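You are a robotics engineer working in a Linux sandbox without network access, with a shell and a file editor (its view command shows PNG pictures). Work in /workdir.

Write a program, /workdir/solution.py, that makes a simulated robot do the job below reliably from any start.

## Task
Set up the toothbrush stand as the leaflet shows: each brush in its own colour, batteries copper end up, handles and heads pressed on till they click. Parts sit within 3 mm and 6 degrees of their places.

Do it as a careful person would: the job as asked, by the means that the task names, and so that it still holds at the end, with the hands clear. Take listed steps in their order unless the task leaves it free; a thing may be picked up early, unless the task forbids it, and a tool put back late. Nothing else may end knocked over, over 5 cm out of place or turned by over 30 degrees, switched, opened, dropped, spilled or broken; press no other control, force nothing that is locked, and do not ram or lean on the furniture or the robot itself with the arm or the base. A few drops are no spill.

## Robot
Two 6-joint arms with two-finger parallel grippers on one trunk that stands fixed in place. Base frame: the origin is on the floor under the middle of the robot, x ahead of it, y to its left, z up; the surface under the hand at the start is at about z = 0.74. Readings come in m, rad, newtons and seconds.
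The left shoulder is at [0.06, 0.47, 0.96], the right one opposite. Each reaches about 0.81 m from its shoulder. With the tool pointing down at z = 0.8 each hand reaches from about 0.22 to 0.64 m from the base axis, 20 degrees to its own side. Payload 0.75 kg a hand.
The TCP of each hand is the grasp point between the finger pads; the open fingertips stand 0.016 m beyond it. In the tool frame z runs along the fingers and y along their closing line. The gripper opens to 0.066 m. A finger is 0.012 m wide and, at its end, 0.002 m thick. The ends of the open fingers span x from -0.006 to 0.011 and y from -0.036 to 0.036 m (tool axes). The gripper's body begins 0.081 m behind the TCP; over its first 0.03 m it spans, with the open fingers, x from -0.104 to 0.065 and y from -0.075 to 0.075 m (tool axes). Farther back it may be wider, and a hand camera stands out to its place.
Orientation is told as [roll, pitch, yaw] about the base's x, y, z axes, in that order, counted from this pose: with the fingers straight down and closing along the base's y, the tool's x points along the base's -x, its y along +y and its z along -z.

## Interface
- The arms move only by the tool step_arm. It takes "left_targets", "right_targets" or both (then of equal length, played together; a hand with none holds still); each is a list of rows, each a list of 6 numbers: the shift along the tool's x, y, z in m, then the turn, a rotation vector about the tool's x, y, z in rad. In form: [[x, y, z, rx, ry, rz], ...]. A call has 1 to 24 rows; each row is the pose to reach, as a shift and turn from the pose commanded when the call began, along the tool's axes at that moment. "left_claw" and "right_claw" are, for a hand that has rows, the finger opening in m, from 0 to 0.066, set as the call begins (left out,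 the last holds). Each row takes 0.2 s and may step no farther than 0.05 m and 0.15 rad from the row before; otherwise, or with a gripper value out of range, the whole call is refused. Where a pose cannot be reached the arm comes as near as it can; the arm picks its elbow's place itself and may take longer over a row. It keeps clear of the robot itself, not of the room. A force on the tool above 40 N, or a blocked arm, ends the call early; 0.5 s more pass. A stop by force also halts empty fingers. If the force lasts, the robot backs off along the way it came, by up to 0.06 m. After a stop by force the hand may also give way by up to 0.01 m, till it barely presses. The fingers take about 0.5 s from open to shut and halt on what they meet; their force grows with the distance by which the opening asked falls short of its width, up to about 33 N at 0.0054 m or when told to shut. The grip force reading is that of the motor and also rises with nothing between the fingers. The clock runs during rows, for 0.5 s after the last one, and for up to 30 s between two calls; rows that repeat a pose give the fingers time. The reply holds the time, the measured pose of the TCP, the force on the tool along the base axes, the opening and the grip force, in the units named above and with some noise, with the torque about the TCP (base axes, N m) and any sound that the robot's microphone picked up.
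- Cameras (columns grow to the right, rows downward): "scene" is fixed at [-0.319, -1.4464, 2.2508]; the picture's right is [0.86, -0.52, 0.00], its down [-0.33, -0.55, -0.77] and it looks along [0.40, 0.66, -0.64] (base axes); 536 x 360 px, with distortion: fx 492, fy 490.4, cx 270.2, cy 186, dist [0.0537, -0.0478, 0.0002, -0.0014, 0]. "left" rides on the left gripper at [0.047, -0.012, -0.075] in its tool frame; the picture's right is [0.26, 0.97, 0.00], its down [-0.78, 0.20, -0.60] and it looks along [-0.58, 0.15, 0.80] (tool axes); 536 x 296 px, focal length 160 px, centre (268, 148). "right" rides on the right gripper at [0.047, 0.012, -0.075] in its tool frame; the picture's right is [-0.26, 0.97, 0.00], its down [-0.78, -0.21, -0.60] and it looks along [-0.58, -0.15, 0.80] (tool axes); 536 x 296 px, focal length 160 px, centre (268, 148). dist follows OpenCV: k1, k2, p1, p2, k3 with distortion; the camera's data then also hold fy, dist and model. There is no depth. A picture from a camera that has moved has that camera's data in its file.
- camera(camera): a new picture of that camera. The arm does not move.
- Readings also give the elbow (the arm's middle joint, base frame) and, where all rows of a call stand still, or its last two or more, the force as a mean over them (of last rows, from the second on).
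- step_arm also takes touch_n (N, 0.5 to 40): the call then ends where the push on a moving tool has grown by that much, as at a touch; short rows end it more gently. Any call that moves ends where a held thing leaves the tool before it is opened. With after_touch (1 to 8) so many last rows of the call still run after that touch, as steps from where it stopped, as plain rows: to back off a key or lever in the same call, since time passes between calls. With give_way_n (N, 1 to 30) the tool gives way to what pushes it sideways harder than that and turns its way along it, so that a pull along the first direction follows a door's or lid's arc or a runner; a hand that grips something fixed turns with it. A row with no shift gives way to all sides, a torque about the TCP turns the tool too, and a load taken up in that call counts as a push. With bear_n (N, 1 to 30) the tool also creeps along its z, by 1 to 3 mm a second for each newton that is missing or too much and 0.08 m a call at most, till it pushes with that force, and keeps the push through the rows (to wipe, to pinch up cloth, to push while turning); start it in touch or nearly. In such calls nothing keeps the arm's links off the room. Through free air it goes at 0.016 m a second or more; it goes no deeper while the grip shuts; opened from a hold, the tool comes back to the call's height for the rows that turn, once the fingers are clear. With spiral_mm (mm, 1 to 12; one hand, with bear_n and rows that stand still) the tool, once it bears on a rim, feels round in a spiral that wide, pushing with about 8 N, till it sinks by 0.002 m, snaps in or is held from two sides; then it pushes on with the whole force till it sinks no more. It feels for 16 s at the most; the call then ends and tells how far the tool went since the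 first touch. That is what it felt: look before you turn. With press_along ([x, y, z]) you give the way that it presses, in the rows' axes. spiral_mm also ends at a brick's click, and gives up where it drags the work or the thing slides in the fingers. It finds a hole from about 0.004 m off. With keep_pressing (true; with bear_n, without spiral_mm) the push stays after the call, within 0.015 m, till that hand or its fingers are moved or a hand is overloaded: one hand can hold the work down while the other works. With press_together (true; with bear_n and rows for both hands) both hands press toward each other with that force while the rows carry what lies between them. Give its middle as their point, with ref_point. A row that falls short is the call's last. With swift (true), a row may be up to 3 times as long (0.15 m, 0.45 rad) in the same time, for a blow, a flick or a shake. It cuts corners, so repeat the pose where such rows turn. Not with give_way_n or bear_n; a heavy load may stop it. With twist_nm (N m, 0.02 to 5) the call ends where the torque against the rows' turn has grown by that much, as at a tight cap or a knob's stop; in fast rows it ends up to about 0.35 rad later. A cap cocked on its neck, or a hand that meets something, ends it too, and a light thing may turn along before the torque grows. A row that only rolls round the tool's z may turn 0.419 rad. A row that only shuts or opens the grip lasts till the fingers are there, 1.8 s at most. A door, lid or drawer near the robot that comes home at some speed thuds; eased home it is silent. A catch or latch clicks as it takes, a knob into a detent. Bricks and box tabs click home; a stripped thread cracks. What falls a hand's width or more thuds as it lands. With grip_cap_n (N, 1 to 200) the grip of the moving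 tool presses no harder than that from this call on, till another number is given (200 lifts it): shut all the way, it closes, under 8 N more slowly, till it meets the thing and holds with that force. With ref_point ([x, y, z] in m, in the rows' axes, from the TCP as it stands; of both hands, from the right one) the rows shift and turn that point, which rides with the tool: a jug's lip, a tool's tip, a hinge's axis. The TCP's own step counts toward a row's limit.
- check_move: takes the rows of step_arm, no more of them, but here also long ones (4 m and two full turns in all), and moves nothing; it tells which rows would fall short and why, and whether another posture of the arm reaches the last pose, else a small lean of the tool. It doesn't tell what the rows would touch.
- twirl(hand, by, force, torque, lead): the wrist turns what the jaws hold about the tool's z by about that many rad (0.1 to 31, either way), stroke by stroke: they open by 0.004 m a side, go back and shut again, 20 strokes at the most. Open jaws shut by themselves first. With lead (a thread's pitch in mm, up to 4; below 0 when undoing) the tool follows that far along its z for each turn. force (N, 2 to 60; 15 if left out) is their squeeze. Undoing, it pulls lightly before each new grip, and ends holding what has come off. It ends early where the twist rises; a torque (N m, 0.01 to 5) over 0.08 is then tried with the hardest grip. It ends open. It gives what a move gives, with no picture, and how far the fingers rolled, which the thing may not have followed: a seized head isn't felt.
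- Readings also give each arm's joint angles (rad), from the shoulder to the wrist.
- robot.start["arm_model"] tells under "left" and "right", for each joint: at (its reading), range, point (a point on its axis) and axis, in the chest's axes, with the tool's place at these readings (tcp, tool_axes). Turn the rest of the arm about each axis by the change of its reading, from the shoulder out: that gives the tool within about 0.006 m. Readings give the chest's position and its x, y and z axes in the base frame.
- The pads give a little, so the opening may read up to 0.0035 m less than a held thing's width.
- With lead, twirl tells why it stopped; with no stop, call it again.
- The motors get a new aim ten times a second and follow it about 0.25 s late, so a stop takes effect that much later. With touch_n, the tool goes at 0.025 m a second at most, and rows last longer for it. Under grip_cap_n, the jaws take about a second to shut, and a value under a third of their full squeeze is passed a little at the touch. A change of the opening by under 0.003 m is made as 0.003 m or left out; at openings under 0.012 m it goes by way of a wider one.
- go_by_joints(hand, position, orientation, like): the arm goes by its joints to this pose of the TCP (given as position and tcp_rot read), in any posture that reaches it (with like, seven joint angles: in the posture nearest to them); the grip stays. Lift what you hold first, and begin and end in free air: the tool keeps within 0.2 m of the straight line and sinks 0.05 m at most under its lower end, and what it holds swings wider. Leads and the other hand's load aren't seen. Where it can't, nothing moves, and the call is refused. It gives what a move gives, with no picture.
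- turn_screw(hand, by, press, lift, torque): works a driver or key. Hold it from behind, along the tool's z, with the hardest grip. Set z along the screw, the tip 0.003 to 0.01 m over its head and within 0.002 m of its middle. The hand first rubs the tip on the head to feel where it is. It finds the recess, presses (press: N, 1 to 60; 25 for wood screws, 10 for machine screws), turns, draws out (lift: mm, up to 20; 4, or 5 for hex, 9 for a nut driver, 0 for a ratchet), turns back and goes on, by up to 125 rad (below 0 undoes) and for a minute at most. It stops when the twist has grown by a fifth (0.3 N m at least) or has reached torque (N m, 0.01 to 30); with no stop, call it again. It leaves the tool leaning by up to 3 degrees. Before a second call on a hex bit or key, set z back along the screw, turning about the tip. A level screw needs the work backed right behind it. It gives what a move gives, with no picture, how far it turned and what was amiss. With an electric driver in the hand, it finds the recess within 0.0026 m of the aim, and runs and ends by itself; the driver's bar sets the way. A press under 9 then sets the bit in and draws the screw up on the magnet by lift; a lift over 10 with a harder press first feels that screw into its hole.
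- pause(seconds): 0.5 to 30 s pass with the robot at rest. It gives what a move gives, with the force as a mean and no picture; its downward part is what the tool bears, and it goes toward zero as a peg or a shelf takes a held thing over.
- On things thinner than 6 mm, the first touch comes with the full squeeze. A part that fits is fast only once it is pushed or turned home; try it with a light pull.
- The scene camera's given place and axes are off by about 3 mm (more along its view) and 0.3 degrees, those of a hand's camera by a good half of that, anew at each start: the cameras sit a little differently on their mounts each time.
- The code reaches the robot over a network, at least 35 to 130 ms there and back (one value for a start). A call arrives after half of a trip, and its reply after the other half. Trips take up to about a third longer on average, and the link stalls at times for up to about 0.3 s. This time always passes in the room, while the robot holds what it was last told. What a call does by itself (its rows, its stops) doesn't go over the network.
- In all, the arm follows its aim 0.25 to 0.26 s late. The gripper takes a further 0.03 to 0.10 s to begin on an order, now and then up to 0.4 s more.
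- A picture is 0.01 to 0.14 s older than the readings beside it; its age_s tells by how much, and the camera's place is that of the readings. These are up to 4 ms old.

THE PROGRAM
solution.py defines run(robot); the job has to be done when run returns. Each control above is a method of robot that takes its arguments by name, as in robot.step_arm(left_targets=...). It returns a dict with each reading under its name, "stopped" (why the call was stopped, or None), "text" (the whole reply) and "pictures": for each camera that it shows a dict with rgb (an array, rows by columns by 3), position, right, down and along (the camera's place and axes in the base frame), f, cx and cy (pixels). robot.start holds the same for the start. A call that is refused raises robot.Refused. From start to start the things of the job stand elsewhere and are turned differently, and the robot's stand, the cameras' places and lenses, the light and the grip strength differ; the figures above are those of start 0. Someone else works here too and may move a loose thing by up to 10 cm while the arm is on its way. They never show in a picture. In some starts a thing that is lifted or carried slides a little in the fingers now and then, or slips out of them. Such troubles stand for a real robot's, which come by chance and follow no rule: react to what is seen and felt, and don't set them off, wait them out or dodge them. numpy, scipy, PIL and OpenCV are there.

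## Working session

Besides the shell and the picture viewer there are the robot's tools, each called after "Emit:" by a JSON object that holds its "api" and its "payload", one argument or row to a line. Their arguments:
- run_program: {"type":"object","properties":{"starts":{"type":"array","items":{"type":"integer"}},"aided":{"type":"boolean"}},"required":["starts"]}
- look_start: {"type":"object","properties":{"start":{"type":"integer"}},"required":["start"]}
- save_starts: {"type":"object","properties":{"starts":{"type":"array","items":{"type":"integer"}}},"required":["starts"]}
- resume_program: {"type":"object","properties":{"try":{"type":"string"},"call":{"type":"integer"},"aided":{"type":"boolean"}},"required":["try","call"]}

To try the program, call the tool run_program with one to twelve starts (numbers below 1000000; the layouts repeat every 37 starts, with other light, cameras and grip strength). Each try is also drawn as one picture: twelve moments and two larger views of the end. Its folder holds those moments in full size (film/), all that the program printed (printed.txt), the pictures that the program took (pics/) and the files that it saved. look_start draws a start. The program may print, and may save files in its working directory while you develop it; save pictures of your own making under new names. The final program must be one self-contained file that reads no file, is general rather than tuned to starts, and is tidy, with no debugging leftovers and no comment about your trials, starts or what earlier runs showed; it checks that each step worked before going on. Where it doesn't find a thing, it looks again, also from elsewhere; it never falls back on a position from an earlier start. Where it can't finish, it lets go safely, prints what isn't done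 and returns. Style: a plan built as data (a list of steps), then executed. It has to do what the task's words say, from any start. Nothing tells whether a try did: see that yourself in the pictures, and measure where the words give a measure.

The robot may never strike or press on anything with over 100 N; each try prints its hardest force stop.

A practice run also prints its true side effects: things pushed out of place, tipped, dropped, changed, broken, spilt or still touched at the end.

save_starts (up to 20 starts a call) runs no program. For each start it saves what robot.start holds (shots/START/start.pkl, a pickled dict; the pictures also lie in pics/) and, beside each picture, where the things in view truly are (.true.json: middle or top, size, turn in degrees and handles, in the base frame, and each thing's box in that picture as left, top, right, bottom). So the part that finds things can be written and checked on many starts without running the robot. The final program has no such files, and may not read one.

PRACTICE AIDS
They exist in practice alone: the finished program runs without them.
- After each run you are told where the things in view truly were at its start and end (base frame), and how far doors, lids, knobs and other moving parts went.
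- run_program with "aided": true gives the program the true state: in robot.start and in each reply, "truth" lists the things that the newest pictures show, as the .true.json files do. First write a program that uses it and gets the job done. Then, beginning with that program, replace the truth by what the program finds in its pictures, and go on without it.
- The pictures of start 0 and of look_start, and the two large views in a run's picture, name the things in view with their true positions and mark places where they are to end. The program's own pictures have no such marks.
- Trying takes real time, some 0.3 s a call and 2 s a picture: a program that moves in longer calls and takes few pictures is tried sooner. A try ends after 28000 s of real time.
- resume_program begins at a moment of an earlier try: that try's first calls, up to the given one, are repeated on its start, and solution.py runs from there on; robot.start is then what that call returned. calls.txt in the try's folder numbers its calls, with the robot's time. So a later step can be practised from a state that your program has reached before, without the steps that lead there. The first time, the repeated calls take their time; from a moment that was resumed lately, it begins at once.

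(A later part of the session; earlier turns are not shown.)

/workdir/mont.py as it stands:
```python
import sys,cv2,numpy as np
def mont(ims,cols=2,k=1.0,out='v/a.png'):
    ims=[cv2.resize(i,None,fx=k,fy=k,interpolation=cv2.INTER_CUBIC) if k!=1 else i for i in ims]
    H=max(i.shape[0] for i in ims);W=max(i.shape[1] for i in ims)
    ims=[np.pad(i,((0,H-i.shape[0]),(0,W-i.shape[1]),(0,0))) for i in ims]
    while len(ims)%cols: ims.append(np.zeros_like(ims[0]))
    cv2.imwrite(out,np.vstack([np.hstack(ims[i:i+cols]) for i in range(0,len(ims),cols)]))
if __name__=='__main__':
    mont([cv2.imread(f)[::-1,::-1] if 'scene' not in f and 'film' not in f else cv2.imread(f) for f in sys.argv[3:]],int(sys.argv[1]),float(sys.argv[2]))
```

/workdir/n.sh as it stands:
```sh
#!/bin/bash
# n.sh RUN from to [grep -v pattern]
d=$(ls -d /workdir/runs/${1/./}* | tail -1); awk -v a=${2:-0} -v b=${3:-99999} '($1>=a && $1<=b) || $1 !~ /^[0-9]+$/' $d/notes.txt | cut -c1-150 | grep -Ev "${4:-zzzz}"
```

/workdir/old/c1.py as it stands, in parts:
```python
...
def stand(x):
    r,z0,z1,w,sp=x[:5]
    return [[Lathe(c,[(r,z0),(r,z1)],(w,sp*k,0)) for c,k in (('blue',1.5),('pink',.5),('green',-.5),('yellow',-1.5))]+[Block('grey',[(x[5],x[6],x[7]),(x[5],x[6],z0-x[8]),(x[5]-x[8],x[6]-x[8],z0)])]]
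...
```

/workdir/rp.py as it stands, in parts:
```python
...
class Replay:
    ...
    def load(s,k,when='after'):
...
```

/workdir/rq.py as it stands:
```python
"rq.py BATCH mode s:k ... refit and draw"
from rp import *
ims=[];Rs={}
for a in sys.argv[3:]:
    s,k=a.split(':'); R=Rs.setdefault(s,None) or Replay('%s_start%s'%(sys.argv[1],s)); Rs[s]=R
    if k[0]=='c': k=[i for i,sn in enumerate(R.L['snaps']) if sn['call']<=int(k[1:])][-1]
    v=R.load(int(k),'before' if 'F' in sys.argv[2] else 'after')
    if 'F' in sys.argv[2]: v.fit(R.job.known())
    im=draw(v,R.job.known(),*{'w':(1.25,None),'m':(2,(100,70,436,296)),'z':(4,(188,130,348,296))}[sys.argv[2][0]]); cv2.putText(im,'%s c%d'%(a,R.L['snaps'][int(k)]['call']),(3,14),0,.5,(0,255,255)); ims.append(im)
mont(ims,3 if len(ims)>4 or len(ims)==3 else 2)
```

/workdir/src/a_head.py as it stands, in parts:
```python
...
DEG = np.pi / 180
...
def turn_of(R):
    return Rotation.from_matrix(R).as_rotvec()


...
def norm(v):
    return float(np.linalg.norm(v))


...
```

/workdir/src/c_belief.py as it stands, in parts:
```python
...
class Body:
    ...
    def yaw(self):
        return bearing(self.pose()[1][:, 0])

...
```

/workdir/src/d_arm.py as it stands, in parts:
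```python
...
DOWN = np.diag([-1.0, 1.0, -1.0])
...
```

Emit:
{"api": "run_program", "payload": {
  "starts": [1,3,4,6,7,10,11,12],
  "aided": true
}}

```text
start 1: the program ran to its end; ended at 923 s after 591 calls; force stops 0; side effects: none; picture: runs/020_start1/film.png
truly, at the start (base frame, m): toothbrush stand middle [0.607, 0.042, 0.755], turned -89.0 degrees; sand timer middle [0.761, 0.383, 0.79], turned -70.0 degrees; mint toothpaste tube middle [0.637, -0.272, 0.81], turned -89.0 degrees; rinsing beaker middle [0.721, 0.491, 0.788], turned -70.0 degrees; battery cup middle [0.648, 0.372, 0.769], turned -70.0 degrees; toothbrush battery middle [0.519, 0.461, 0.773], turned -70.0 degrees; battery cup middle [0.604, 0.492, 0.769], turned -70.0 degrees; toothbrush battery middle [0.541, 0.401, 0.773], turned -70.0 degrees; battery cup middle [0.67, 0.312, 0.769], turned -70.0 degrees; toothbrush battery middle [0.563, 0.341, 0.773], turned -70.0 degrees; battery cup middle [0.626, 0.432, 0.769], turned -70.0 degrees; toothbrush battery middle [0.585, 0.281, 0.773], turned -70.0 degrees; brush handle middle [0.531, -0.242, 0.8], turned -89.0 degrees; brush handle middle [0.533, -0.37, 0.8], turned -89.0 degrees; brush handle middle [0.531, -0.178, 0.8], turned -89.0 degrees; brush head middle [0.424, -0.243, 0.785], turned -89.0 degrees
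truly, at the end (base frame, m): toothbrush stand middle [0.32, -0.01, 0.755], turned -72.0 degrees; sand timer middle [0.323, 0.085, 0.798], turned -36.0 degrees; mint toothpaste tube middle [0.348, 0.005, 0.818], turned -71.0 degrees; rinsing beaker middle [0.375, -0.085, 0.796], turned -81.0 degrees; battery cup middle [0.254, 0.071, 0.777], turned -40.0 degrees; toothbrush battery middle [0.254, 0.071, 0.785], turned -113.0 degrees; battery cup middle [0.273, 0.01, 0.777], turned -101.0 degrees; toothbrush battery middle [0.273, 0.01, 0.785], turned -111.0 degrees; battery cup middle [0.294, -0.053, 0.777], turned -66.0 degrees; toothbrush battery middle [0.293, -0.053, 0.785], turned -109.0 degrees; battery cup middle [0.313, -0.115, 0.777], turned -102.0 degrees; brush handle middle [0.254, 0.071, 0.842], turned -73.0 degrees; brush head middle [0.252, 0.07, 0.913], turned -72.0 degrees; brush handle middle [0.273, 0.01, 0.842], turned -73.0 degrees; brush head middle [0.272, 0.009, 0.913], turned -73.0 degrees; brush handle middle [0.294, -0.053, 0.842], turned -73.0 degrees
Trouble in fit battery yellow - the battery is not where it was

start 3: the program ran to its end; ended at 916 s after 563 calls; force stops 0; side effects: none; picture: runs/020_start3/film.png
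truly, at the start (base frame, m): toothbrush stand middle [0.587, 0.05, 0.755], turned -80.0 degrees; sand timer middle [0.742, 0.313, 0.79], turned -100.0 degrees; mint toothpaste tube middle [0.64, -0.28, 0.81], turned -90.0 degrees; rinsing beaker middle [0.761, 0.426, 0.788], turned -100.0 degrees; battery cup middle [0.638, 0.359, 0.769], turned -100.0 degrees; toothbrush battery middle [0.571, 0.5, 0.773], turned -100.0 degrees; battery cup middle [0.659, 0.485, 0.769], turned -100.0 degrees; toothbrush battery middle [0.56, 0.437, 0.773], turned -100.0 degrees; battery cup middle [0.627, 0.296, 0.769], turned -100.0 degrees; toothbrush battery middle [0.549, 0.374, 0.773], turned -100.0 degrees; battery cup middle [0.649, 0.422, 0.769], turned -100.0 degrees; toothbrush battery middle [0.538, 0.311, 0.773], turned -100.0 degrees; brush handle middle [0.535, -0.248, 0.8], turned -90.0 degrees; brush head middle [0.428, -0.376, 0.785], turned -90.0 degrees; brush handle middle [0.535, -0.376, 0.8], turned -90.0 degrees; brush head middle [0.428, -0.312, 0.785], turned -90.0 degrees
truly, at the end (base frame, m): toothbrush stand middle [0.317, -0.018, 0.755], turned -74.0 degrees; sand timer middle [0.323, 0.077, 0.798], turned -69.0 degrees; mint toothpaste tube middle [0.346, -0.004, 0.818], turned -75.0 degrees; rinsing beaker middle [0.37, -0.094, 0.796], turned -99.0 degrees; battery cup middle [0.254, 0.065, 0.777], turned -69.0 degrees; toothbrush battery middle [0.254, 0.065, 0.785], turned -98.0 degrees; battery cup middle [0.272, 0.003, 0.777], turned -86.0 degrees; toothbrush battery middle [0.271, 0.003, 0.785], turned -145.0 degrees; battery cup middle [0.29, -0.061, 0.777], turned -75.0 degrees; toothbrush battery middle [0.29, -0.061, 0.785], turned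 -140.0 degrees; battery cup middle [0.307, -0.122, 0.777], turned -96.0 degrees; toothbrush battery middle [0.308, -0.122, 0.785], turned -147.0 degrees; brush handle middle [0.254, 0.065, 0.842], turned -75.0 degrees; brush head middle [0.252, 0.063, 0.913], turned -46.0 degrees; brush handle middle [0.272, 0.003, 0.842], turned -76.0 degrees; brush head middle [0.27, 0.002, 0.913], turned -76.0 degrees
Trouble in fit head yellow - the yellow head is not where it was

start 4: the program ran to its end; ended at 664 s after 382 calls; force stops 0; side effects: none; picture: runs/020_start4/film.png
truly, at the start (base frame, m): toothbrush stand middle [0.562, 0.061, 0.755], turned -80.0 degrees; sand timer middle [0.766, 0.356, 0.79], turned -89.0 degrees; mint toothpaste tube middle [0.64, -0.28, 0.81], turned -90.0 degrees; rinsing beaker middle [0.763, 0.471, 0.788], turned -89.0 degrees; battery cup middle [0.655, 0.381, 0.769], turned -89.0 degrees; battery cup middle [0.652, 0.509, 0.769], turned -89.0 degrees; toothbrush battery middle [0.563, 0.442, 0.773], turned -89.0 degrees; battery cup middle [0.656, 0.317, 0.769], turned -89.0 degrees; toothbrush battery middle [0.565, 0.379, 0.773], turned -89.0 degrees; battery cup middle [0.653, 0.445, 0.769], turned -89.0 degrees; toothbrush battery middle [0.567, 0.315, 0.773], turned -89.0 degrees; brush handle middle [0.535, -0.248, 0.8], turned -90.0 degrees; brush head middle [0.428, -0.376, 0.785], turned -90.0 degrees; brush handle middle [0.535, -0.376, 0.8], turned -90.0 degrees; brush head middle [0.428, -0.312, 0.785], turned -90.0 degrees; brush handle middle [0.535, -0.184, 0.8], turned -90.0 degrees
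truly, at the end (base frame, m): toothbrush stand middle [0.321, 0.045, 0.755], turned -79.0 degrees; sand timer middle [0.335, 0.139, 0.798], turned -49.0 degrees; mint toothpaste tube middle [0.351, 0.055, 0.818], turned -80.0 degrees; rinsing beaker middle [0.366, -0.035, 0.796], turned -107.0 degrees; battery cup middle [0.265, 0.134, 0.777], turned -64.0 degrees; toothbrush battery middle [0.265, 0.135, 0.785], turned -108.0 degrees; battery cup middle [0.277, 0.07, 0.777], turned -92.0 degrees; toothbrush battery middle [0.277, 0.07, 0.785], turned -153.0 degrees; battery cup middle [0.289, 0.007, 0.777], turned -91.0 degrees; battery cup middle [0.301, -0.057, 0.777], turned -124.0 degrees; toothbrush battery middle [0.301, -0.057, 0.785], turned -93.0 degrees; brush handle middle [0.535, -0.248, 0.8], turned -90.0 degrees; brush head middle [0.428, -0.376, 0.785], turned -90.0 degrees; brush handle middle [0.535, -0.376, 0.8], turned -90.0 degrees; brush head middle [0.428, -0.312, 0.785], turned -90.0 degrees; brush handle middle [0.535, -0.184, 0.8], turned -90.0 degrees
truly, parts that move: radiator bleed key turns from 0 (shut) to 90 (open) degrees: -0 at the start, -0 to -0 on the way, -0 at the end
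Trouble in fit battery blue - the battery is not where it was
Trouble in fit battery blue - the battery is not to be seen
Trouble in fit battery blue - the battery is not to be seen
Trouble in fit battery blue - the battery is not to be seen
Not done: [('fit', 'battery', 'blue'), ('drag', 'right'), ('fit', 'handle', 'blue'), ('fit', 'handle', 'pink'), ('fit', 'handle', 'green'), ('fit', 'handle', 'yellow'), ('fit', 'head', 'blue'), ('fit', 'head', 'pink'), ('fit', 'head', 'green'), ('fit', 'head', 'yellow'), ('park', 'right'), ('park', 'left')]

start 6: the program ran to its end; ended at 942 s after 584 calls; force stops 0; side effects: none; picture: runs/020_start6/film.png
truly, at the start (base frame, m): toothbrush stand middle [0.559, 0.034, 0.755], turned -86.0 degrees; sand timer middle [0.757, 0.388, 0.79], turned -69.0 degrees; mint toothpaste tube middle [0.64, -0.28, 0.81], turned -90.0 degrees; rinsing beaker middle [0.716, 0.496, 0.788], turned -69.0 degrees; battery cup middle [0.644, 0.375, 0.769], turned -69.0 degrees; toothbrush battery middle [0.515, 0.462, 0.773], turned -69.0 degrees; battery cup middle [0.599, 0.495, 0.769], turned -69.0 degrees; toothbrush battery middle [0.537, 0.403, 0.773], turned -69.0 degrees; battery cup middle [0.667, 0.315, 0.769], turned -69.0 degrees; toothbrush battery middle [0.56, 0.343, 0.773], turned -69.0 degrees; battery cup middle [0.622, 0.435, 0.769], turned -69.0 degrees; toothbrush battery middle [0.583, 0.283, 0.773], turned -69.0 degrees; brush handle middle [0.535, -0.248, 0.8], turned -90.0 degrees; brush head middle [0.428, -0.376, 0.785], turned -90.0 degrees; brush handle middle [0.535, -0.376, 0.8], turned -90.0 degrees; brush head middle [0.428, -0.312, 0.785], turned -90.0 degrees
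truly, at the end (base frame, m): toothbrush stand middle [0.335, -0.01, 0.755], turned -76.0 degrees; sand timer middle [0.344, 0.085, 0.798], turned -54.0 degrees; mint toothpaste tube middle [0.365, 0.003, 0.818], turned -75.0 degrees; rinsing beaker middle [0.385, -0.088, 0.796], turned -86.0 degrees; battery cup middle [0.275, 0.075, 0.777], turned -40.0 degrees; toothbrush battery middle [0.275, 0.075, 0.785], turned -119.0 degrees; battery cup middle [0.291, 0.013, 0.777], turned -84.0 degrees; toothbrush battery middle [0.291, 0.013, 0.785], turned -147.0 degrees; battery cup middle [0.306, -0.05, 0.777], turned -82.0 degrees; toothbrush battery middle [0.305, -0.05, 0.785], turned -115.0 degrees; battery cup middle [0.322, -0.113, 0.777], turned -101.0 degrees; toothbrush battery middle [0.322, -0.114, 0.785], turned -87.0 degrees; brush handle middle [0.275, 0.075, 0.842], turned -76.0 degrees; brush head middle [0.273, 0.075, 0.913], turned -76.0 degrees; brush handle middle [0.291, 0.013, 0.842], turned -78.0 degrees; brush head middle [0.289, 0.012, 0.913], turned -77.0 degrees
Trouble in fit tube None - the tube is not where it was

start 7: the program ran to its end; ended at 951 s after 603 calls; force stops 1, the hardest at 40 N; side effects: none; picture: runs/020_start7/film.png
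truly, at the start (base frame, m): toothbrush stand middle [0.593, 0.044, 0.755], turned -99.0 degrees; sand timer middle [0.75, 0.381, 0.79], turned -71.0 degrees; mint toothpaste tube middle [0.64, -0.28, 0.81], turned -90.0 degrees; rinsing beaker middle [0.713, 0.49, 0.788], turned -71.0 degrees; battery cup middle [0.637, 0.373, 0.769], turned -71.0 degrees; toothbrush battery middle [0.511, 0.466, 0.773], turned -71.0 degrees; battery cup middle [0.596, 0.494, 0.769], turned -71.0 degrees; toothbrush battery middle [0.531, 0.405, 0.773], turned -71.0 degrees; battery cup middle [0.657, 0.312, 0.769], turned -71.0 degrees; toothbrush battery middle [0.551, 0.344, 0.773], turned -71.0 degrees; battery cup middle [0.616, 0.434, 0.769], turned -71.0 degrees; toothbrush battery middle [0.572, 0.284, 0.773], turned -71.0 degrees; brush handle middle [0.535, -0.248, 0.8], turned -90.0 degrees; brush head middle [0.428, -0.376, 0.785], turned -90.0 degrees; brush handle middle [0.535, -0.376, 0.8], turned -90.0 degrees; brush head middle [0.428, -0.312, 0.785], turned -90.0 degrees
truly, at the end (base frame, m): toothbrush stand middle [0.327, -0.003, 0.755], turned -75.0 degrees; sand timer middle [0.336, 0.092, 0.798], turned -56.0 degrees; mint toothpaste tube middle [0.356, 0.01, 0.818], turned -74.0 degrees; rinsing beaker middle [0.378, -0.08, 0.796], turned -99.0 degrees; battery cup middle [0.265, 0.082, 0.777], turned -54.0 degrees; toothbrush battery middle [0.266, 0.082, 0.785], turned -129.0 degrees; battery cup middle [0.282, 0.019, 0.777], turned -86.0 degrees; toothbrush battery middle [0.282, 0.019, 0.785], turned -148.0 degrees; battery cup middle [0.298, -0.045, 0.777], turned -85.0 degrees; toothbrush battery middle [0.298, -0.044, 0.785], turned -115.0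 degrees; battery cup middle [0.315, -0.108, 0.777], turned -91.0 degrees; toothbrush battery middle [0.315, -0.108, 0.785], turned -101.0 degrees; brush handle middle [0.265, 0.082, 0.842], turned -73.0 degrees; brush head middle [0.264, 0.08, 0.913], turned -45.0 degrees; brush handle middle [0.282, 0.019, 0.842], turned -75.0 degrees; brush head middle [0.28, 0.018, 0.913], turned -75.0 degrees
Trouble in fit head blue - a pose is out of the right arm's reach

start 10: the program ran to its end; ended at 893 s after 567 calls; force stops 0; side effects: none; picture: runs/020_start10/film.png
truly, at the start (base frame, m): toothbrush stand middle [0.543, 0.013, 0.755], turned -79.0 degrees; sand timer middle [0.769, 0.357, 0.79], turned -78.0 degrees; mint toothpaste tube middle [0.64, -0.28, 0.81], turned -90.0 degrees; rinsing beaker middle [0.745, 0.47, 0.788], turned -78.0 degrees; battery cup middle [0.656, 0.361, 0.769], turned -78.0 degrees; toothbrush battery middle [0.541, 0.467, 0.773], turned -78.0 degrees; battery cup middle [0.629, 0.486, 0.769], turned -78.0 degrees; toothbrush battery middle [0.554, 0.405, 0.773], turned -78.0 degrees; battery cup middle [0.669, 0.299, 0.769], turned -78.0 degrees; toothbrush battery middle [0.568, 0.342, 0.773], turned -78.0 degrees; battery cup middle [0.642, 0.424, 0.769], turned -78.0 degrees; toothbrush battery middle [0.581, 0.28, 0.773], turned -78.0 degrees; brush handle middle [0.535, -0.248, 0.8], turned -90.0 degrees; brush head middle [0.428, -0.376, 0.785], turned -90.0 degrees; brush handle middle [0.535, -0.376, 0.8], turned -90.0 degrees; brush head middle [0.428, -0.312, 0.785], turned -90.0 degrees
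truly, at the end (base frame, m): toothbrush stand middle [0.313, -0.019, 0.755], turned -73.0 degrees; sand timer middle [0.318, 0.077, 0.798], turned -46.0 degrees; mint toothpaste tube middle [0.342, -0.004, 0.818], turned -72.0 degrees; rinsing beaker middle [0.368, -0.094, 0.796], turned -72.0 degrees; battery cup middle [0.248, 0.062, 0.777], turned -46.0 degrees; toothbrush battery middle [0.249, 0.063, 0.785], turned -94.0 degrees; battery cup middle [0.268, 0.001, 0.777], turned -77.0 degrees; toothbrush battery middle [0.268, 0.002, 0.785], turned -119.0 degrees; battery cup middle [0.287, -0.062, 0.777], turned -73.0 degrees; toothbrush battery middle [0.287, -0.063, 0.785], turned -121.0 degrees; battery cup middle [0.306, -0.124, 0.777], turned -105.0 degrees; toothbrush battery middle [0.306, -0.124, 0.785], turned -81.0 degrees; brush handle middle [0.248, 0.062, 0.842], turned -73.0 degrees; brush head middle [0.247, 0.062, 0.913], turned -72.0 degrees; brush handle middle [0.268, 0.001, 0.842], turned -74.0 degrees; brush head middle [0.266, 0.0, 0.913], turned -73.0 degrees

start 11: the program ran to its end; ended at 885 s after 554 calls; force stops 0; side effects: none; picture: runs/020_start11/film.png
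truly, at the start (base frame, m): toothbrush stand middle [0.554, 0.038, 0.755], turned -99.0 degrees; sand timer middle [0.722, 0.304, 0.79], turned -95.0 degrees; mint toothpaste tube middle [0.64, -0.28, 0.81], turned -90.0 degrees; rinsing beaker middle [0.733, 0.418, 0.788], turned -95.0 degrees; battery cup middle [0.615, 0.342, 0.769], turned -95.0 degrees; toothbrush battery middle [0.538, 0.478, 0.773], turned -95.0 degrees; battery cup middle [0.627, 0.47, 0.769], turned -95.0 degrees; toothbrush battery middle [0.532, 0.415, 0.773], turned -95.0 degrees; battery cup middle [0.609, 0.279, 0.769], turned -95.0 degrees; toothbrush battery middle [0.526, 0.351, 0.773], turned -95.0 degrees; battery cup middle [0.621, 0.406, 0.769], turned -95.0 degrees; toothbrush battery middle [0.519, 0.287, 0.773], turned -95.0 degrees; brush handle middle [0.535, -0.248, 0.8], turned -90.0 degrees; brush head middle [0.428, -0.376, 0.785], turned -90.0 degrees; brush handle middle [0.535, -0.376, 0.8], turned -90.0 degrees; brush head middle [0.428, -0.312, 0.785], turned -90.0 degrees
truly, at the end (base frame, m): toothbrush stand middle [0.324, -0.02, 0.755], turned -74.0 degrees; sand timer middle [0.33, 0.074, 0.798], turned -64.0 degrees; mint toothpaste tube middle [0.353, -0.006, 0.818], turned -73.0 degrees; rinsing beaker middle [0.377, -0.096, 0.796], turned -92.0 degrees; battery cup middle [0.26, 0.063, 0.777], turned -63.0 degrees; toothbrush battery middle [0.261, 0.063, 0.785], turned -97.0 degrees; battery cup middle [0.278, 0.0, 0.777], turned -109.0 degrees; toothbrush battery middle [0.278, 0.0, 0.785], turned -144.0 degrees; battery cup middle [0.297, -0.062, 0.777], turned -74.0 degrees; toothbrush battery middle [0.296, -0.061, 0.785], turned -138.0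 degrees; battery cup middle [0.315, -0.125, 0.777], turned -107.0 degrees; toothbrush battery middle [0.314, -0.125, 0.785], turned -138.0 degrees; brush handle middle [0.26, 0.063, 0.842], turned -72.0 degrees; brush head middle [0.258, 0.062, 0.913], turned -73.0 degrees; brush handle middle [0.278, 0.0, 0.842], turned -74.0 degrees; brush head middle [0.276, -0.001, 0.913], turned -73.0 degrees
Trouble in fit tube None - the tube is not where it was

start 12: the program ran to its end; ended at 927 s after 561 calls; force stops 0; side effects: none; picture: runs/020_start12/film.png
truly, at the start (base frame, m): toothbrush stand middle [0.578, 0.054, 0.755], turned -100.0 degrees; sand timer middle [0.711, 0.352, 0.79], turned -89.0 degrees; mint toothpaste tube middle [0.64, -0.28, 0.81], turned -90.0 degrees; rinsing beaker middle [0.71, 0.467, 0.788], turned -89.0 degrees; battery cup middle [0.601, 0.379, 0.769], turned -89.0 degrees; toothbrush battery middle [0.51, 0.506, 0.773], turned -89.0 degrees; battery cup middle [0.6, 0.507, 0.769], turned -89.0 degrees; battery cup middle [0.602, 0.315, 0.769], turned -89.0 degrees; toothbrush battery middle [0.511, 0.378, 0.773], turned -89.0 degrees; battery cup middle [0.6, 0.443, 0.769], turned -89.0 degrees; toothbrush battery middle [0.512, 0.314, 0.773], turned -89.0 degrees; brush handle middle [0.535, -0.248, 0.8], turned -90.0 degrees; brush head middle [0.428, -0.376, 0.785], turned -90.0 degrees; brush handle middle [0.535, -0.376, 0.8], turned -90.0 degrees; brush head middle [0.428, -0.312, 0.785], turned -90.0 degrees; brush handle middle [0.535, -0.184, 0.8], turned -90.0 degrees
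truly, at the end (base frame, m): toothbrush stand middle [0.314, -0.027, 0.755], turned -75.0 degrees; sand timer middle [0.321, 0.068, 0.798], turned -62.0 degrees; mint toothpaste tube middle [0.344, -0.013, 0.818], turned -78.0 degrees; rinsing beaker middle [0.367, -0.104, 0.796], turned -104.0 degrees; battery cup middle [0.252, 0.057, 0.777], turned -60.0 degrees; toothbrush battery middle [0.252, 0.057, 0.785], turned -58.0 degrees; battery cup middle [0.269, -0.006, 0.777], turned -106.0 degrees; toothbrush battery middle [0.27, -0.006, 0.785], turned -89.0 degrees; battery cup middle [0.287, -0.068, 0.777], turned -89.0 degrees; toothbrush battery middle [0.287, -0.068, 0.785], turned -101.0 degrees; battery cup middle [0.304, -0.131, 0.777], turned -106.0 degrees; toothbrush battery middle [0.304, -0.131, 0.785], turned -152.0 degrees; brush handle middle [0.252, 0.057, 0.842], turned -74.0 degrees; brush head middle [0.25, 0.056, 0.913], turned -75.0 degrees; brush handle middle [0.269, -0.006, 0.842], turned -74.0 degrees; brush head middle [0.267, -0.006, 0.913], turned -74.0 degrees
Trouble in fit battery yellow - the battery is not where it was
```

```bash
cd /workdir; python3 j.py 020; for s in 1 3 4 6 11 12; do echo "-- $s"; grep -B5 -A3 -m1 TROUBLE runs/020_start$s/notes.txt | cut -c1-170 | grep -E "==|expect|TROUBLE|located"; done
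```

```text
020_start1 ('park', 'left') 590 real 745.1 cpu 53.7 | 
   tries drag3 drag3 han2 han2 | slips 
    244 TROUBLE the battery is not where it was
    timer:0.6 tube:1.0/+1 beaker:2.9 cup:0.3,1.2,0.4,1.1 battery:0.3,1.2,1.0 handle:0.3/-1,1.2/-1,0.4/-1 head:2.0/+0,1.8/-1
020_start10 ('park', 'left') 566 real 771.8 cpu 54.0 | 
   tries drag3 tub4 | slips 0.0,-3@285 0.5,4@138 0.0,4@131
    timer:0.9 tube:0.9/+1 beaker:1.3 cup:1.1,0.8,1.2,1.1 battery:0.9,1.3,2.0,1.1 handle:1.1/+0,0.8/-1 head:1.6/+1,1.5/+0
020_start11 ('park', 'left') 553 real 759.7 cpu 51.9 | 
   tries drag2 | slips 2.0,0@297
    105 TROUBLE the tube is not where it was
    timer:1.3 tube:0.5/+1 beaker:2.0 cup:0.6,0.9,0.6,1.0 battery:0.5,0.9,0.8,0.9 handle:0.6/+2,0.9/+0 head:2.9/+1,3.1/+1
020_start12 ('park', 'left') 560 real 766.0 cpu 55.0 | 
   tries drag2 tub2 drag2 han2 | slips 
    232 TROUBLE the battery is not where it was
    timer:0.7 tube:1.0/-3 beaker:0.7 cup:0.3,0.6,1.3,1.5 battery:0.3,1.2,1.3,1.5 handle:0.3/+1,0.6/+1 head:2.5/+0,2.0/+1
020_start3 ('park', 'left') 562 real 806.3 cpu 55.7 | 
   tries drag3 | slips 2.0,0@418 0.0,-3@127
    531 TROUBLE the yellow head is not where it was
    timer:0.3 tube:0.5/-1 beaker:2.0 cup:0.5,0.5,1.4,0.4 battery:0.5,0.6,1.4,0.7 handle:0.5/-1,0.5/-2 head:2.8/+28,1.7/-2
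020_start4 ('fit', 'battery', 'blue') 381 real 511.3 cpu 59.2 | NOT DONE
   tries drag3 | slips 
    343 TROUBLE the battery is not where it was
    357 TROUBLE the battery is not to be seen
    369 TROUBLE the battery is not to be seen
    381 TROUBLE the battery is not to be seen
    timer:0.5 tube:1.1/-1 beaker:3.2 cup:0.6,0.6,1.5,1.6 battery:1.5,0.6,1.6
020_start6 ('park', 'left') 583 real 821.0 cpu 56.2 | 
   tries drag4 bat2 han2 han2 han2 | slips 0.0,-2@306
    122 TROUBLE the tube is not where it was
    timer:0.3 tube:0.4/+1 beaker:2.4 cup:0.6,1.0,0.7,0.8 battery:0.6,1.0,1.2,0.3 handle:0.6/+0,1.0/-2 head:1.6/+0,1.3/-1
020_start7 ('park', 'left') 602 real 844.9 cpu 59.3 | 
   tries drag3 tub3 han5 hea2 | slips 
    347 STOP stopped in row 9 (left hand): the force on the tool passed its limit at 40 N (the readings are from after the stop); the commanded pose is now the measured one
    488 TROUBLE a pose is out of the right arm's reach
    timer:1.4 tube:0.6/+1 beaker:2.7 cup:0.7,0.5,1.0,1.1 battery:1.1,0.5,0.7,1.1 handle:0.7/+2,0.5/+0 head:1.7/+30,2.0/+0
-- 1
242 == fit battery yellow
244 expect battery 0.284 0.297
244 TROUBLE the battery is not where it was
250 located battery 0.63 [0.585, 0.282, 0.748] (np.float64(0.3211894588844966), array([0.81159409, 0.57789518, 0.751     ]), array([-0.98480775, -0.17364818,  0.        ]
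252 expect battery 0.54 0.655
-- 3
529 == fit head yellow
531 expect yellow head 0.0 0.0
531 TROUBLE the yellow head is not where it was
537 located yellow head 0.42 [0.434, -0.184, 0.748] (np.float64(0.29951277095171386), array([ 0.46753683, -0.12168654,  0.751     ]), array([-0.5      , -0.8660254,  0.  
539 located yellow head 0.48 [0.434, -0.184, 0.748] (np.float64(0.29261169733828385), array([ 0.46753683, -0.12469337,  0.751     ]), array([-0.5      , -0.8660254,  0.  
-- 4
343 expect battery 0.156 0.469
343 TROUBLE the battery is not where it was
349 located battery 0.37 [0.729, 0.12, 0.748] (np.float64(0.3195241253134571), array([ 0.33888807, -0.03066059,  0.751     ]), array([1., 0., 0.]))
-- 6
115 == fit tube None
119 expect tube 0.84 0.854
122 expect tube 0.2 0.382
122 TROUBLE the tube is not where it was
128 located tube 0.54 [0.633, -0.283, 0.748] (np.float64(0.4492801827805807), array([ 0.62457607, -0.28853757,  0.758     ]), array([0.76604444, 0.64278761, 0.        ]))
130 expect tube 0.793 0.848
-- 11
98 == fit tube None
102 expect tube 0.903 0.85
105 expect tube 0.235 0.422
105 TROUBLE the tube is not where it was
111 located tube 0.55 [0.639, -0.28, 0.748] (np.float64(0.4352820096639814), array([ 0.6305843 , -0.28553074,  0.758     ]), array([0.76604444, 0.64278761, 0.        ]))
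113 expect tube 0.889 0.845
-- 12
230 == fit battery yellow
232 expect battery 0.065 0.32
232 TROUBLE the battery is not where it was
238 located battery 0.65 [0.509, 0.318, 0.748] (np.float64(0.3703169354007525), array([ 0.78751671, -0.03321733,  0.751     ]), array([-0.76604444,  0.64278761,  0.      
240 expect battery 0.822 0.819
```

```bash
cd /workdir; python3 rq.py 020 z 1:c244 12:c232 3:c531 4:c343 6:c122 11:c105; ./n.sh 020_start7 335 352 'poor';  ./n.sh 020_start7 462 520 'poor|slip|held'
```

```text
335 down [0.0, 0.3, 30.3] [0.0, 0.0, 0.0]
337 push 1 [0.2, 0.9, 6.3] [2.0, -3.6, 4.2] 
341 expect battery 0.994 0.67
341 placed battery [-38.0, 98.0, 18.8] 0.994
341 == drag right
341 drag left [4.1, -52.6] 11.6
341 stroke 2.6 left [-38.0, -32.5, 31.0] 0.0 15.0 expect 19.4
343 expect stand 0.94 0.89
345 expect stand 0.947 0.833
345 approach miss [-1.2, -0.1, -0.5]
347 STOP stopped in row 9 (left hand): the force on the tool passed its limit at 40 N (the readings are from after the stop); the commanded pose is no
347 dragged 0.031 [3.2, 10.9, -1.6]
350 stand score 0.79
350 drag left [-6.1, -7.9] 5.0
350 == fit handle blue
352 grip blue handle [4.2, 15.0, 15.0, 15.0]
467 hover [2.0, 0.1, 25.4] 0.707
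468 down [1.1, 1.0, 15.6] [0.0, 0.0, 0.0]
469 down [1.6, 0.8, 3.0] [0.0, 0.0, 0.0]
471 push 4 [1.7, 0.6, 1.2] [-3.4, -2.8, 8.4] 
472 push 8 [1.9, 0.6, 1.1] [-6.5, -8.6, 13.1] 
473 HEARD snap
473 push 12 [1.5, 0.1, 0.0] [5.6, 9.6, 24.8] snap
477 expect yellow handle 0.85 0.847
477 placed yellow handle [-38.1, -97.7, 48.6] 0.85
477 == fit head blue
477 grip blue head [8.0, 0.0, 0.0, 10.0]
479 expect blue head 0.975 0.949
482 expect blue head 0.817 0.933
482 approach miss [-1.5, 2.5, 0.6]
484 expect blue head 0.85 0.937
484 approach miss [-1.0, 1.0, -1.7]
485 gap 0.013 32.5
488 TROUBLE a pose is out of the right arm's reach
496 grip blue head [4.8, 0.0, 0.0, 20.0]
498 expect blue head 0.962 0.75
501 expect blue head 0.851 0.814
501 approach miss [0.6, 3.9, -2.3]
503 expect blue head 0.866 0.803
503 approach miss [0.26, 0.841, -0.202]
504 gap 0.013 33.1
514 hover [0.1, 2.4, 23.5] 0.862
515 down [2.1, 2.8, 18.7] [0.0, 0.0, 0.0]
517 hover [2.0, 2.0, 22.2] 0.862
518 down [0.2, 1.8, 12.8] [-0.0, 0.0, 0.0]
520 push 4 [1.9, 3.1, 4.5] [2.3, 7.5, 12.2] 
```

View /workdir/v/a.png

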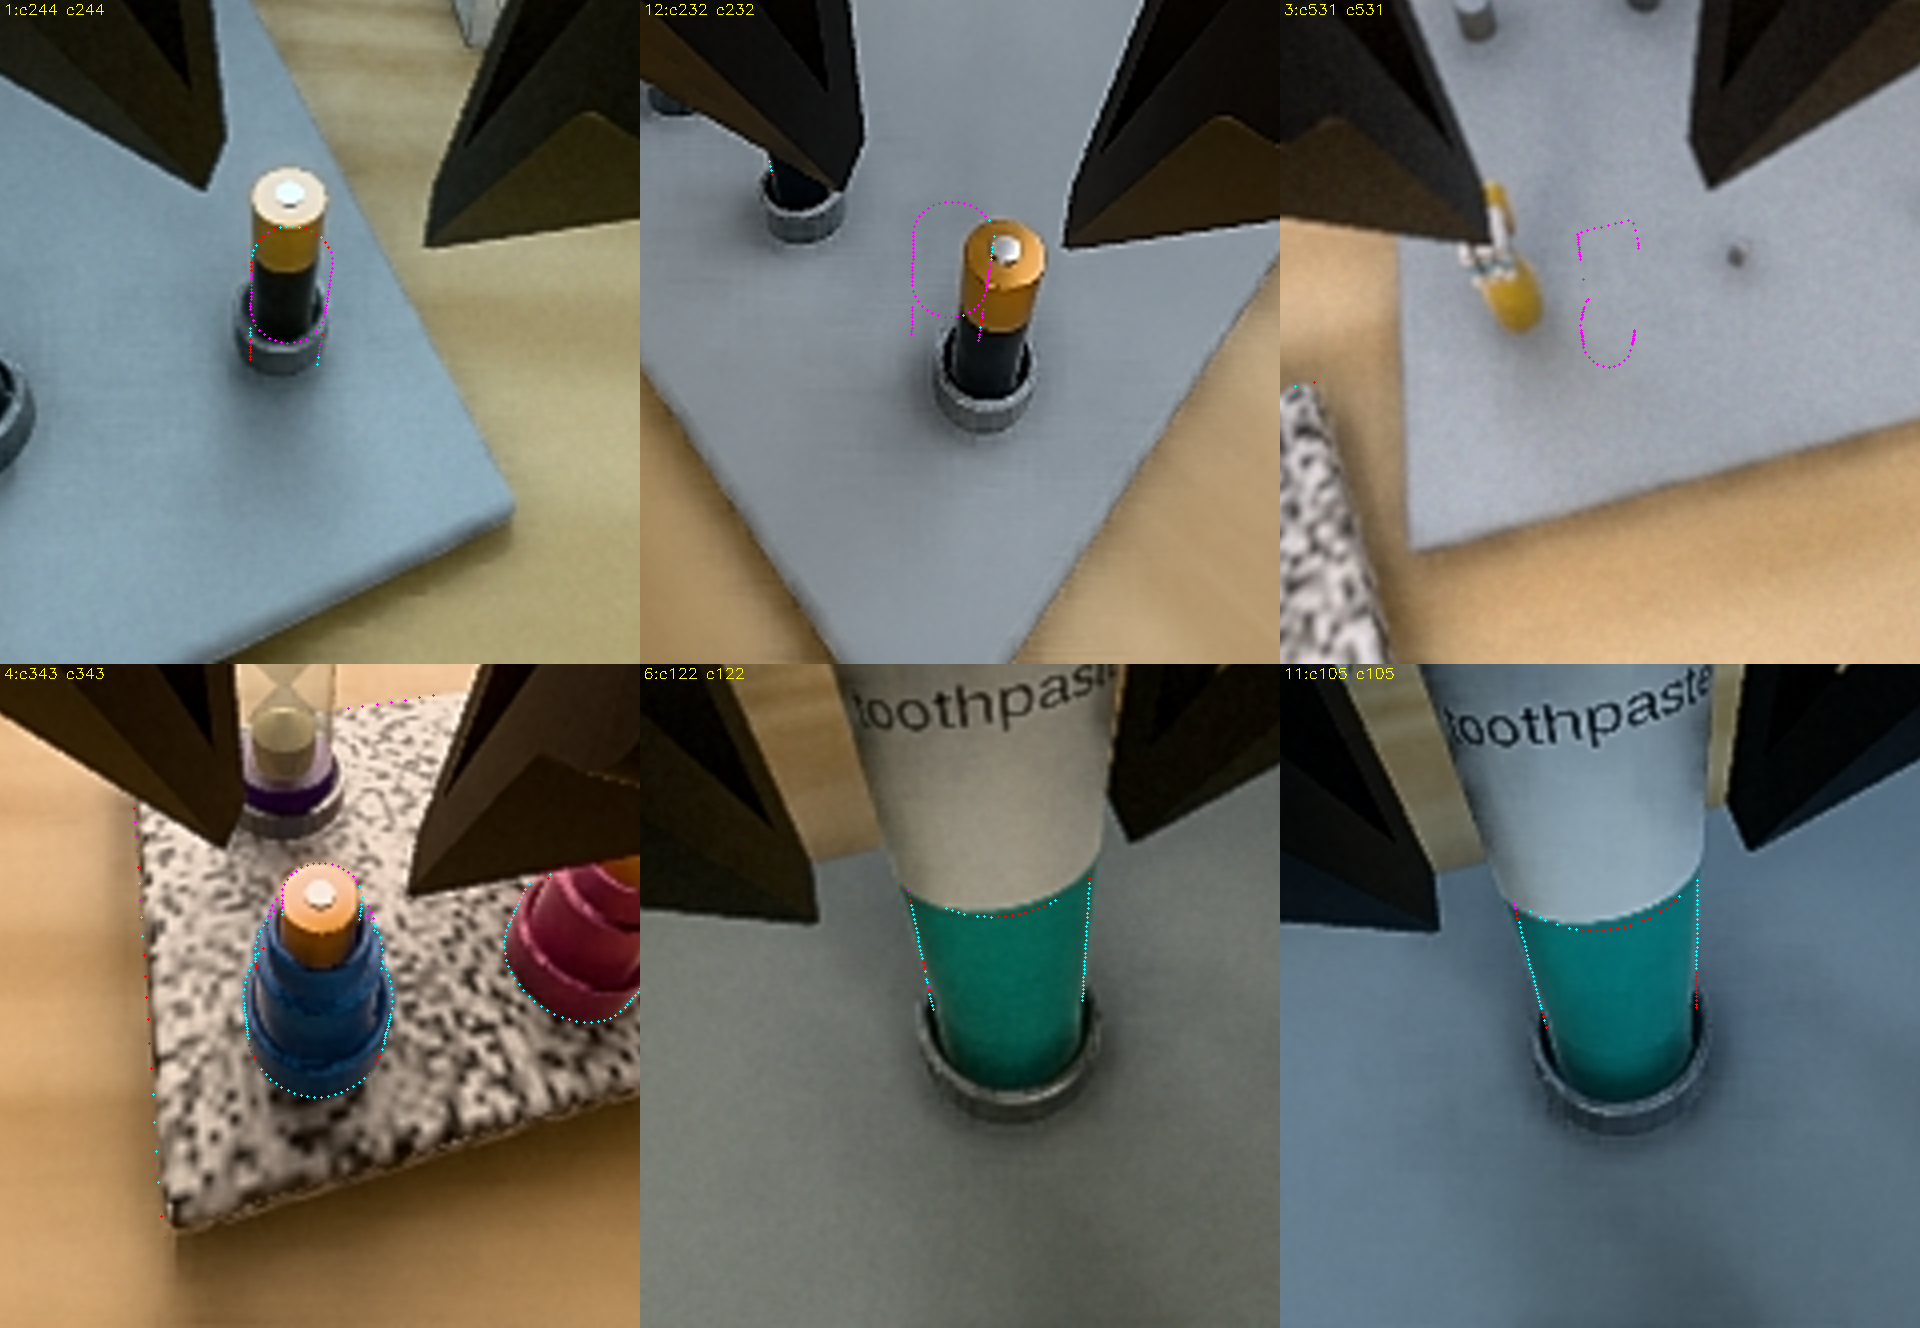

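```bash
cd /workdir; cat > e1.py <<'E'
"history of a body's estimate: e1.py RUN index-or-name x y"
from rp import *
R=Replay(sys.argv[1]); x,y=map(float,sys.argv[3:5]); upto=int(sys.argv[5])
k=[i for i,sn in enumerate(R.L['snaps']) if sn['call']<=upto][-1]; R.load(k-1); al=[R.job.stand]+R.job.parts
i=min((i for i,b in enumerate(al) if b.kind==sys.argv[2]),key=lambda i:np.hypot(al[i].p[0]-x,al[i].p[1]-y)); last=None
for j,sn in enumerate(R.L['snaps'][:k+1]):
    p,_,par,kn,m,sh=sn['after']['bodies'][i]
    if kn and (last is None or norm(p-last)>.0015): print(j,sn['call'],sn['side'],((p-[x,y,.748])*1e3).round(1),round(m,2),sh,'sd',(np.sqrt(np.diag(sn['cov'])[al[i].slots][:2])*1e3).round(1)); last=p
E
python3 e1.py 020_start1 battery .585 .281 244; echo; python3 e1.py 020_start12 battery .512 .314 232; echo; python3 e1.py 020_start3 head .428 -.184 531; grep "found yellow head" runs/020_start3/notes.txt
python3 - <<'E'
import pickle,numpy as np
for r,a,b in (('020_start3',440,475),('020_start7',478,535)):
    L=pickle.load(open('/workdir/runs/%s/log.pkl'%r,'rb')); print([n for n in L['notes'] if 'head blue' in n or 'placed blue head' in n]); last=None
    for i,(n,k,x) in enumerate(L['calls'],1):
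        for t in x.get('truth',[]):
            if 'head' in t['name'] and a<i<b+40 and 'right_position' in x and norm(np.array(t['centre'])-x['right_position'])<0.06 if (norm:=np.linalg.norm) else 0:
                if (t['yaw'],t['tilt'])!=last: print(i,t['centre'],t['yaw'],t['tilt'],x['right_finger_gap'],end=' | '); last=(t['yaw'],t['tilt'])
    print()
E
python3 rq.py 020 w 6:c122 7:c487 7:c495 7:c498
```

```text
17 29 left [-12.4   7.1   0. ] 0.4 28 sd [5. 5.]
18 31 left [-15.5   1.4  -0. ] 0.53 34 sd [5. 5.]
40 95 left [-14.2   0.6  -0. ] 0.0 0 sd [1.1 1.1]
80 224 left [-12.8  -0.    0. ] 0.0 0 sd [1.  0.9]

17 29 left [-9.3  9.1 -0. ] 0.47 17 sd [5. 5.]
25 54 left [-7.7  9.5 -0. ] 0.0 0 sd [1.2 1.3]
50 134 left [-6.2  9.8 -0. ] 0.0 0 sd [1.  1.2]

11 23 right [ -8.7 -21.1   0. ] 0.0 0 sd [5. 5.]
23 found yellow head 0.43 [0.419, -0.205, 0.748]
['455 == fit head blue', '479 placed blue head [-37.8, 97.9, 133.3] 0.906']
458 [0.425, -0.377, 0.785] -90.0 0 0.0335 | 461 [0.425, -0.376, 0.786] -86.0 0 0.0129 | 463 [0.425, -0.373, 0.815] -87.0 0 0.0129 | 465 [0.318, 0.031, 0.956] -48.0 2 0.0129 | 466 [0.263, 0.067, 0.964] -47.0 2 0.0129 | 468 [0.252, 0.064, 0.944] -45.0 0 0.0129 | 469 [0.252, 0.063, 0.939] -46.0 0 0.0129 | 472 [0.252, 0.064, 0.925] -46.0 1 0.0129 | 473 [0.252, 0.064, 0.916] -45.0 0 0.0129 | 474 [0.252, 0.063, 0.916] -46.0 1 0.0129 | 475 [0.252, 0.063, 0.912] -46.0 0 0.0129 | 483 [0.425, -0.312, 0.785] -90.0 0 0.0339 | 489 [0.426, -0.311, 0.816] -90.0 1 0.0129 | 491 [0.279, 0.006, 0.963] -77.0 3 0.0129 | 493 [0.27, 0.002, 0.946] -76.0 1 0.0129 | 502 [0.27, 0.002, 0.913] -76.0 0 0.0289 | 
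['477 == fit head blue', '525 placed blue head [-38.6, 97.9, 133.6] 0.846']
481 [0.428, -0.376, 0.785] -90.0 0 0.0343 | 485 [0.428, -0.375, 0.786] -90.0 1 0.0129 | 489 [0.307, -0.243, 0.819] -135.0 1 0.0129 | 493 [0.309, -0.239, 0.777] -135.0 0 0.0289 | 504 [0.31, -0.237, 0.779] -135.0 1 0.0129 | 508 [0.301, 0.035, 0.966] -56.0 1 0.0129 | 509 [0.275, 0.081, 0.963] -45.0 1 0.0129 | 513 [0.265, 0.082, 0.936] -45.0 2 0.0129 | 515 [0.266, 0.083, 0.931] -45.0 1 0.0129 | 518 [0.265, 0.082, 0.926] -45.0 2 0.0129 | 519 [0.266, 0.085, 0.919] -45.0 1 0.0129 | 521 [0.266, 0.082, 0.912] -45.0 2 0.0129 | 522 [0.267, 0.083, 0.913] -45.0 1 0.0129 | 523 [0.264, 0.08, 0.913] -45.0 0 0.0289 | 529 [0.429, -0.312, 0.785] -90.0 0 0.0339 | 537 [0.431, -0.31, 0.816] -90.0 1 0.0129 | 539 [0.293, 0.021, 0.964] -76.0 1 0.0129 | 541 [0.281, 0.017, 0.947] -75.0 1 0.0129 | 545 [0.282, 0.02, 0.925] -75.0 2 0.0129 | 546 [0.283, 0.021, 0.918] -75.0 1 0.0129 | 547 [0.282, 0.02, 0.914] -75.0 2 0.0129 | 549 [0.283, 0.02, 0.913] -75.0 1 0.0129 | 550 [0.281, 0.018, 0.913] -75.0 0 0.0289 | 
```

View /workdir/v/a.png

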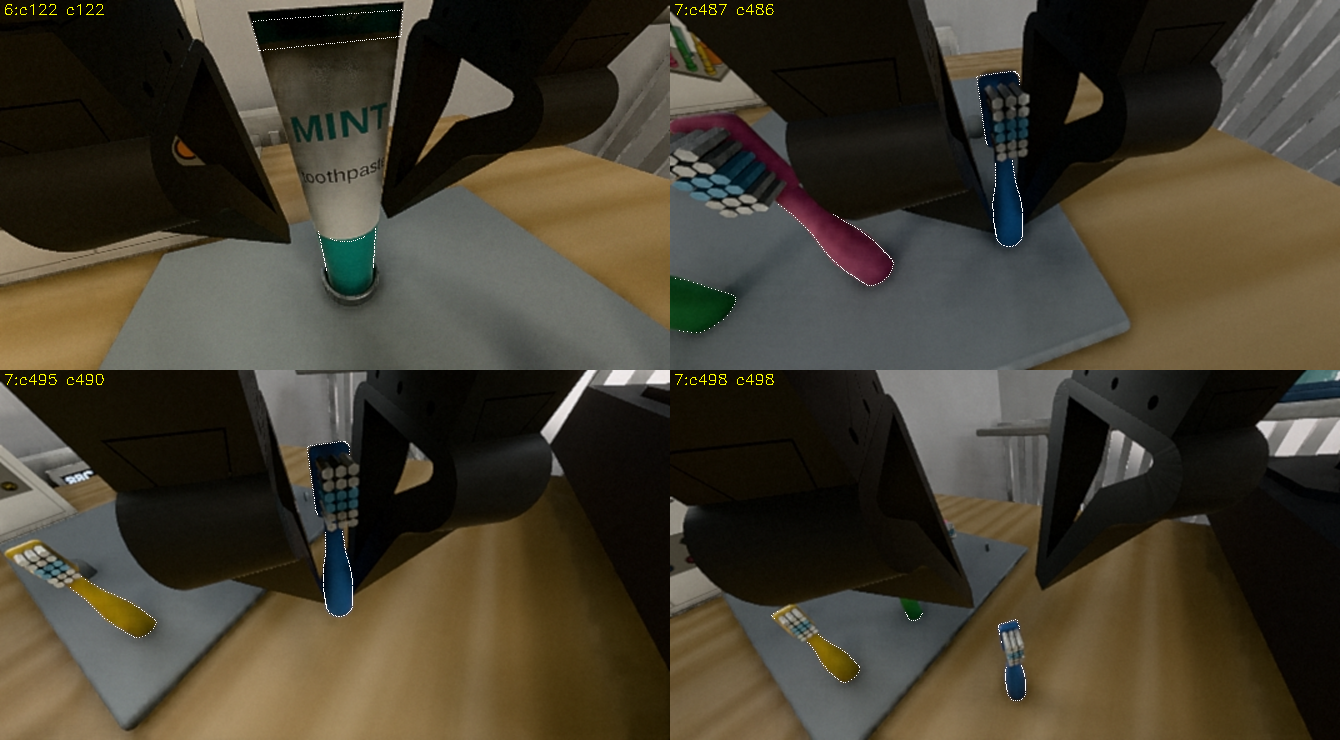

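```bash
cd /workdir; python3 - <<'E'
from rp import *
R=Replay('020_start3')
for i,(n,k,x) in enumerate(R.L['calls'],1):
    if 460<i<476 and n=='step_arm': print(i,x['right_position'],x['right_tcp_rot'],x['right_joint angles'])
for k,sn in enumerate(R.L['snaps']):
    if 455<sn['call']<480:
        v=R.load(k); h=[p for p in R.job.parts if p.name=='blue head'][0]; print(sn['call'],round(R.job.stand.yaw()/DEG),round(h.yaw()/DEG),h.parent is v.arm,(turn_of(h.R@DOWN.T)/DEG).round(1))
E
./n.sh 020_start3 455 480 'poor|expect'
```

```text
461 [0.4324, -0.3793, 0.7678] [0.026, -0.042, -0.023] [0.23, 0.463, 0.0, 2.007, 0.026, 0.627, 0.23]
463 [0.4329, -0.376, 0.7966] [0.031, -0.047, -0.023] [0.237, 0.389, 0.0, 2.0, 0.028, 0.7, 0.237]
465 [0.3271, 0.0262, 0.9366] [0.002, -0.047, 0.227] [1.089, 0.803, 0.0, 0.733, -0.035, 1.574, 0.86]
466 [0.2733, 0.062, 0.9445] [-0.002, -0.056, 0.249] [1.206, 0.883, 0.0, 0.555, -0.047, 1.674, 0.949]
468 [0.2614, 0.0591, 0.9248] [0.0, -0.018, 0.276] [1.213, 0.85, 0.0, 0.684, -0.014, 1.599, 0.935]
469 [0.2612, 0.0583, 0.92] [0.002, -0.019, 0.272] [1.211, 0.838, 0.0, 0.723, -0.012, 1.569, 0.939]
470 [0.2618, 0.0576, 0.9144] [-0.004, -0.017, 0.272] [1.211, 0.841, 0.0, 0.735, -0.016, 1.559, 0.939]
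472 [0.2609, 0.0582, 0.9062] [0.0, -0.012, 0.272] [1.211, 0.846, 0.0, 0.752, -0.01, 1.536, 0.939]
473 [0.2618, 0.0589, 0.8971] [0.007, -0.019, 0.273] [1.211, 0.841, 0.0, 0.792, -0.01, 1.492, 0.939]
474 [0.2612, 0.0575, 0.897] [0.002, -0.012, 0.272] [1.21, 0.841, 0.0, 0.792, -0.009, 1.499, 0.937]
475 [0.2618, 0.058, 0.8931] [0.0, -0.014, 0.272] [1.21, 0.848, 0.0, 0.791, -0.01, 1.494, 0.937]
457 17 2 False [-3.900e+00  1.799e+02 -1.000e-01]
460 17 2 False [ -3.9 179.9  -0.2]
462 17 2 True [0.3 5.9 0.3]
464 17 3 True [0.3 5.7 0.3]
467 17 16 True [0.3 4.7 0.3]
471 17 17 True [0.1 5.3 0.3]
479 17 18 False [ -1.  180.   -0.3]
455 placed yellow handle [-38.0, -97.5, 48.3] 0.864
455 == fit head blue
455 grip blue head [4.6, 0.0, 0.0, 5.0]
460 approach miss [-1.3, 1.2, -0.9]
461 gap 0.013 22.8
464 slip 0.9641408 0.0 0
464 held [6.5, -0.0, 22.0] 5.7 0.8
467 slip 0.3897321 0.0 -1
467 held [6.4, -0.1, 22.2] 4.7 0.788
471 slip 0.38329914 0.0 0
471 held [6.5, -0.0, 22.3] 5.3 0.733
471 hover [0.5, -1.2, 20.9] 0.733
472 down [-0.9, -0.2, 12.7] [0.0, 0.0, 0.0]
474 push 4 [-0.7, -1.0, 3.4] [-6.6, -18.4, 4.4] 
475 HEARD snap
475 push 8 [0.027, -0.385, -0.409] [-2.4, -8.7, 10.0] snap
479 placed blue head [-37.8, 97.9, 133.3] 0.906
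479 == fit head pink
479 grip pink head [0.4, 0.0, 0.0, 5.0]
```

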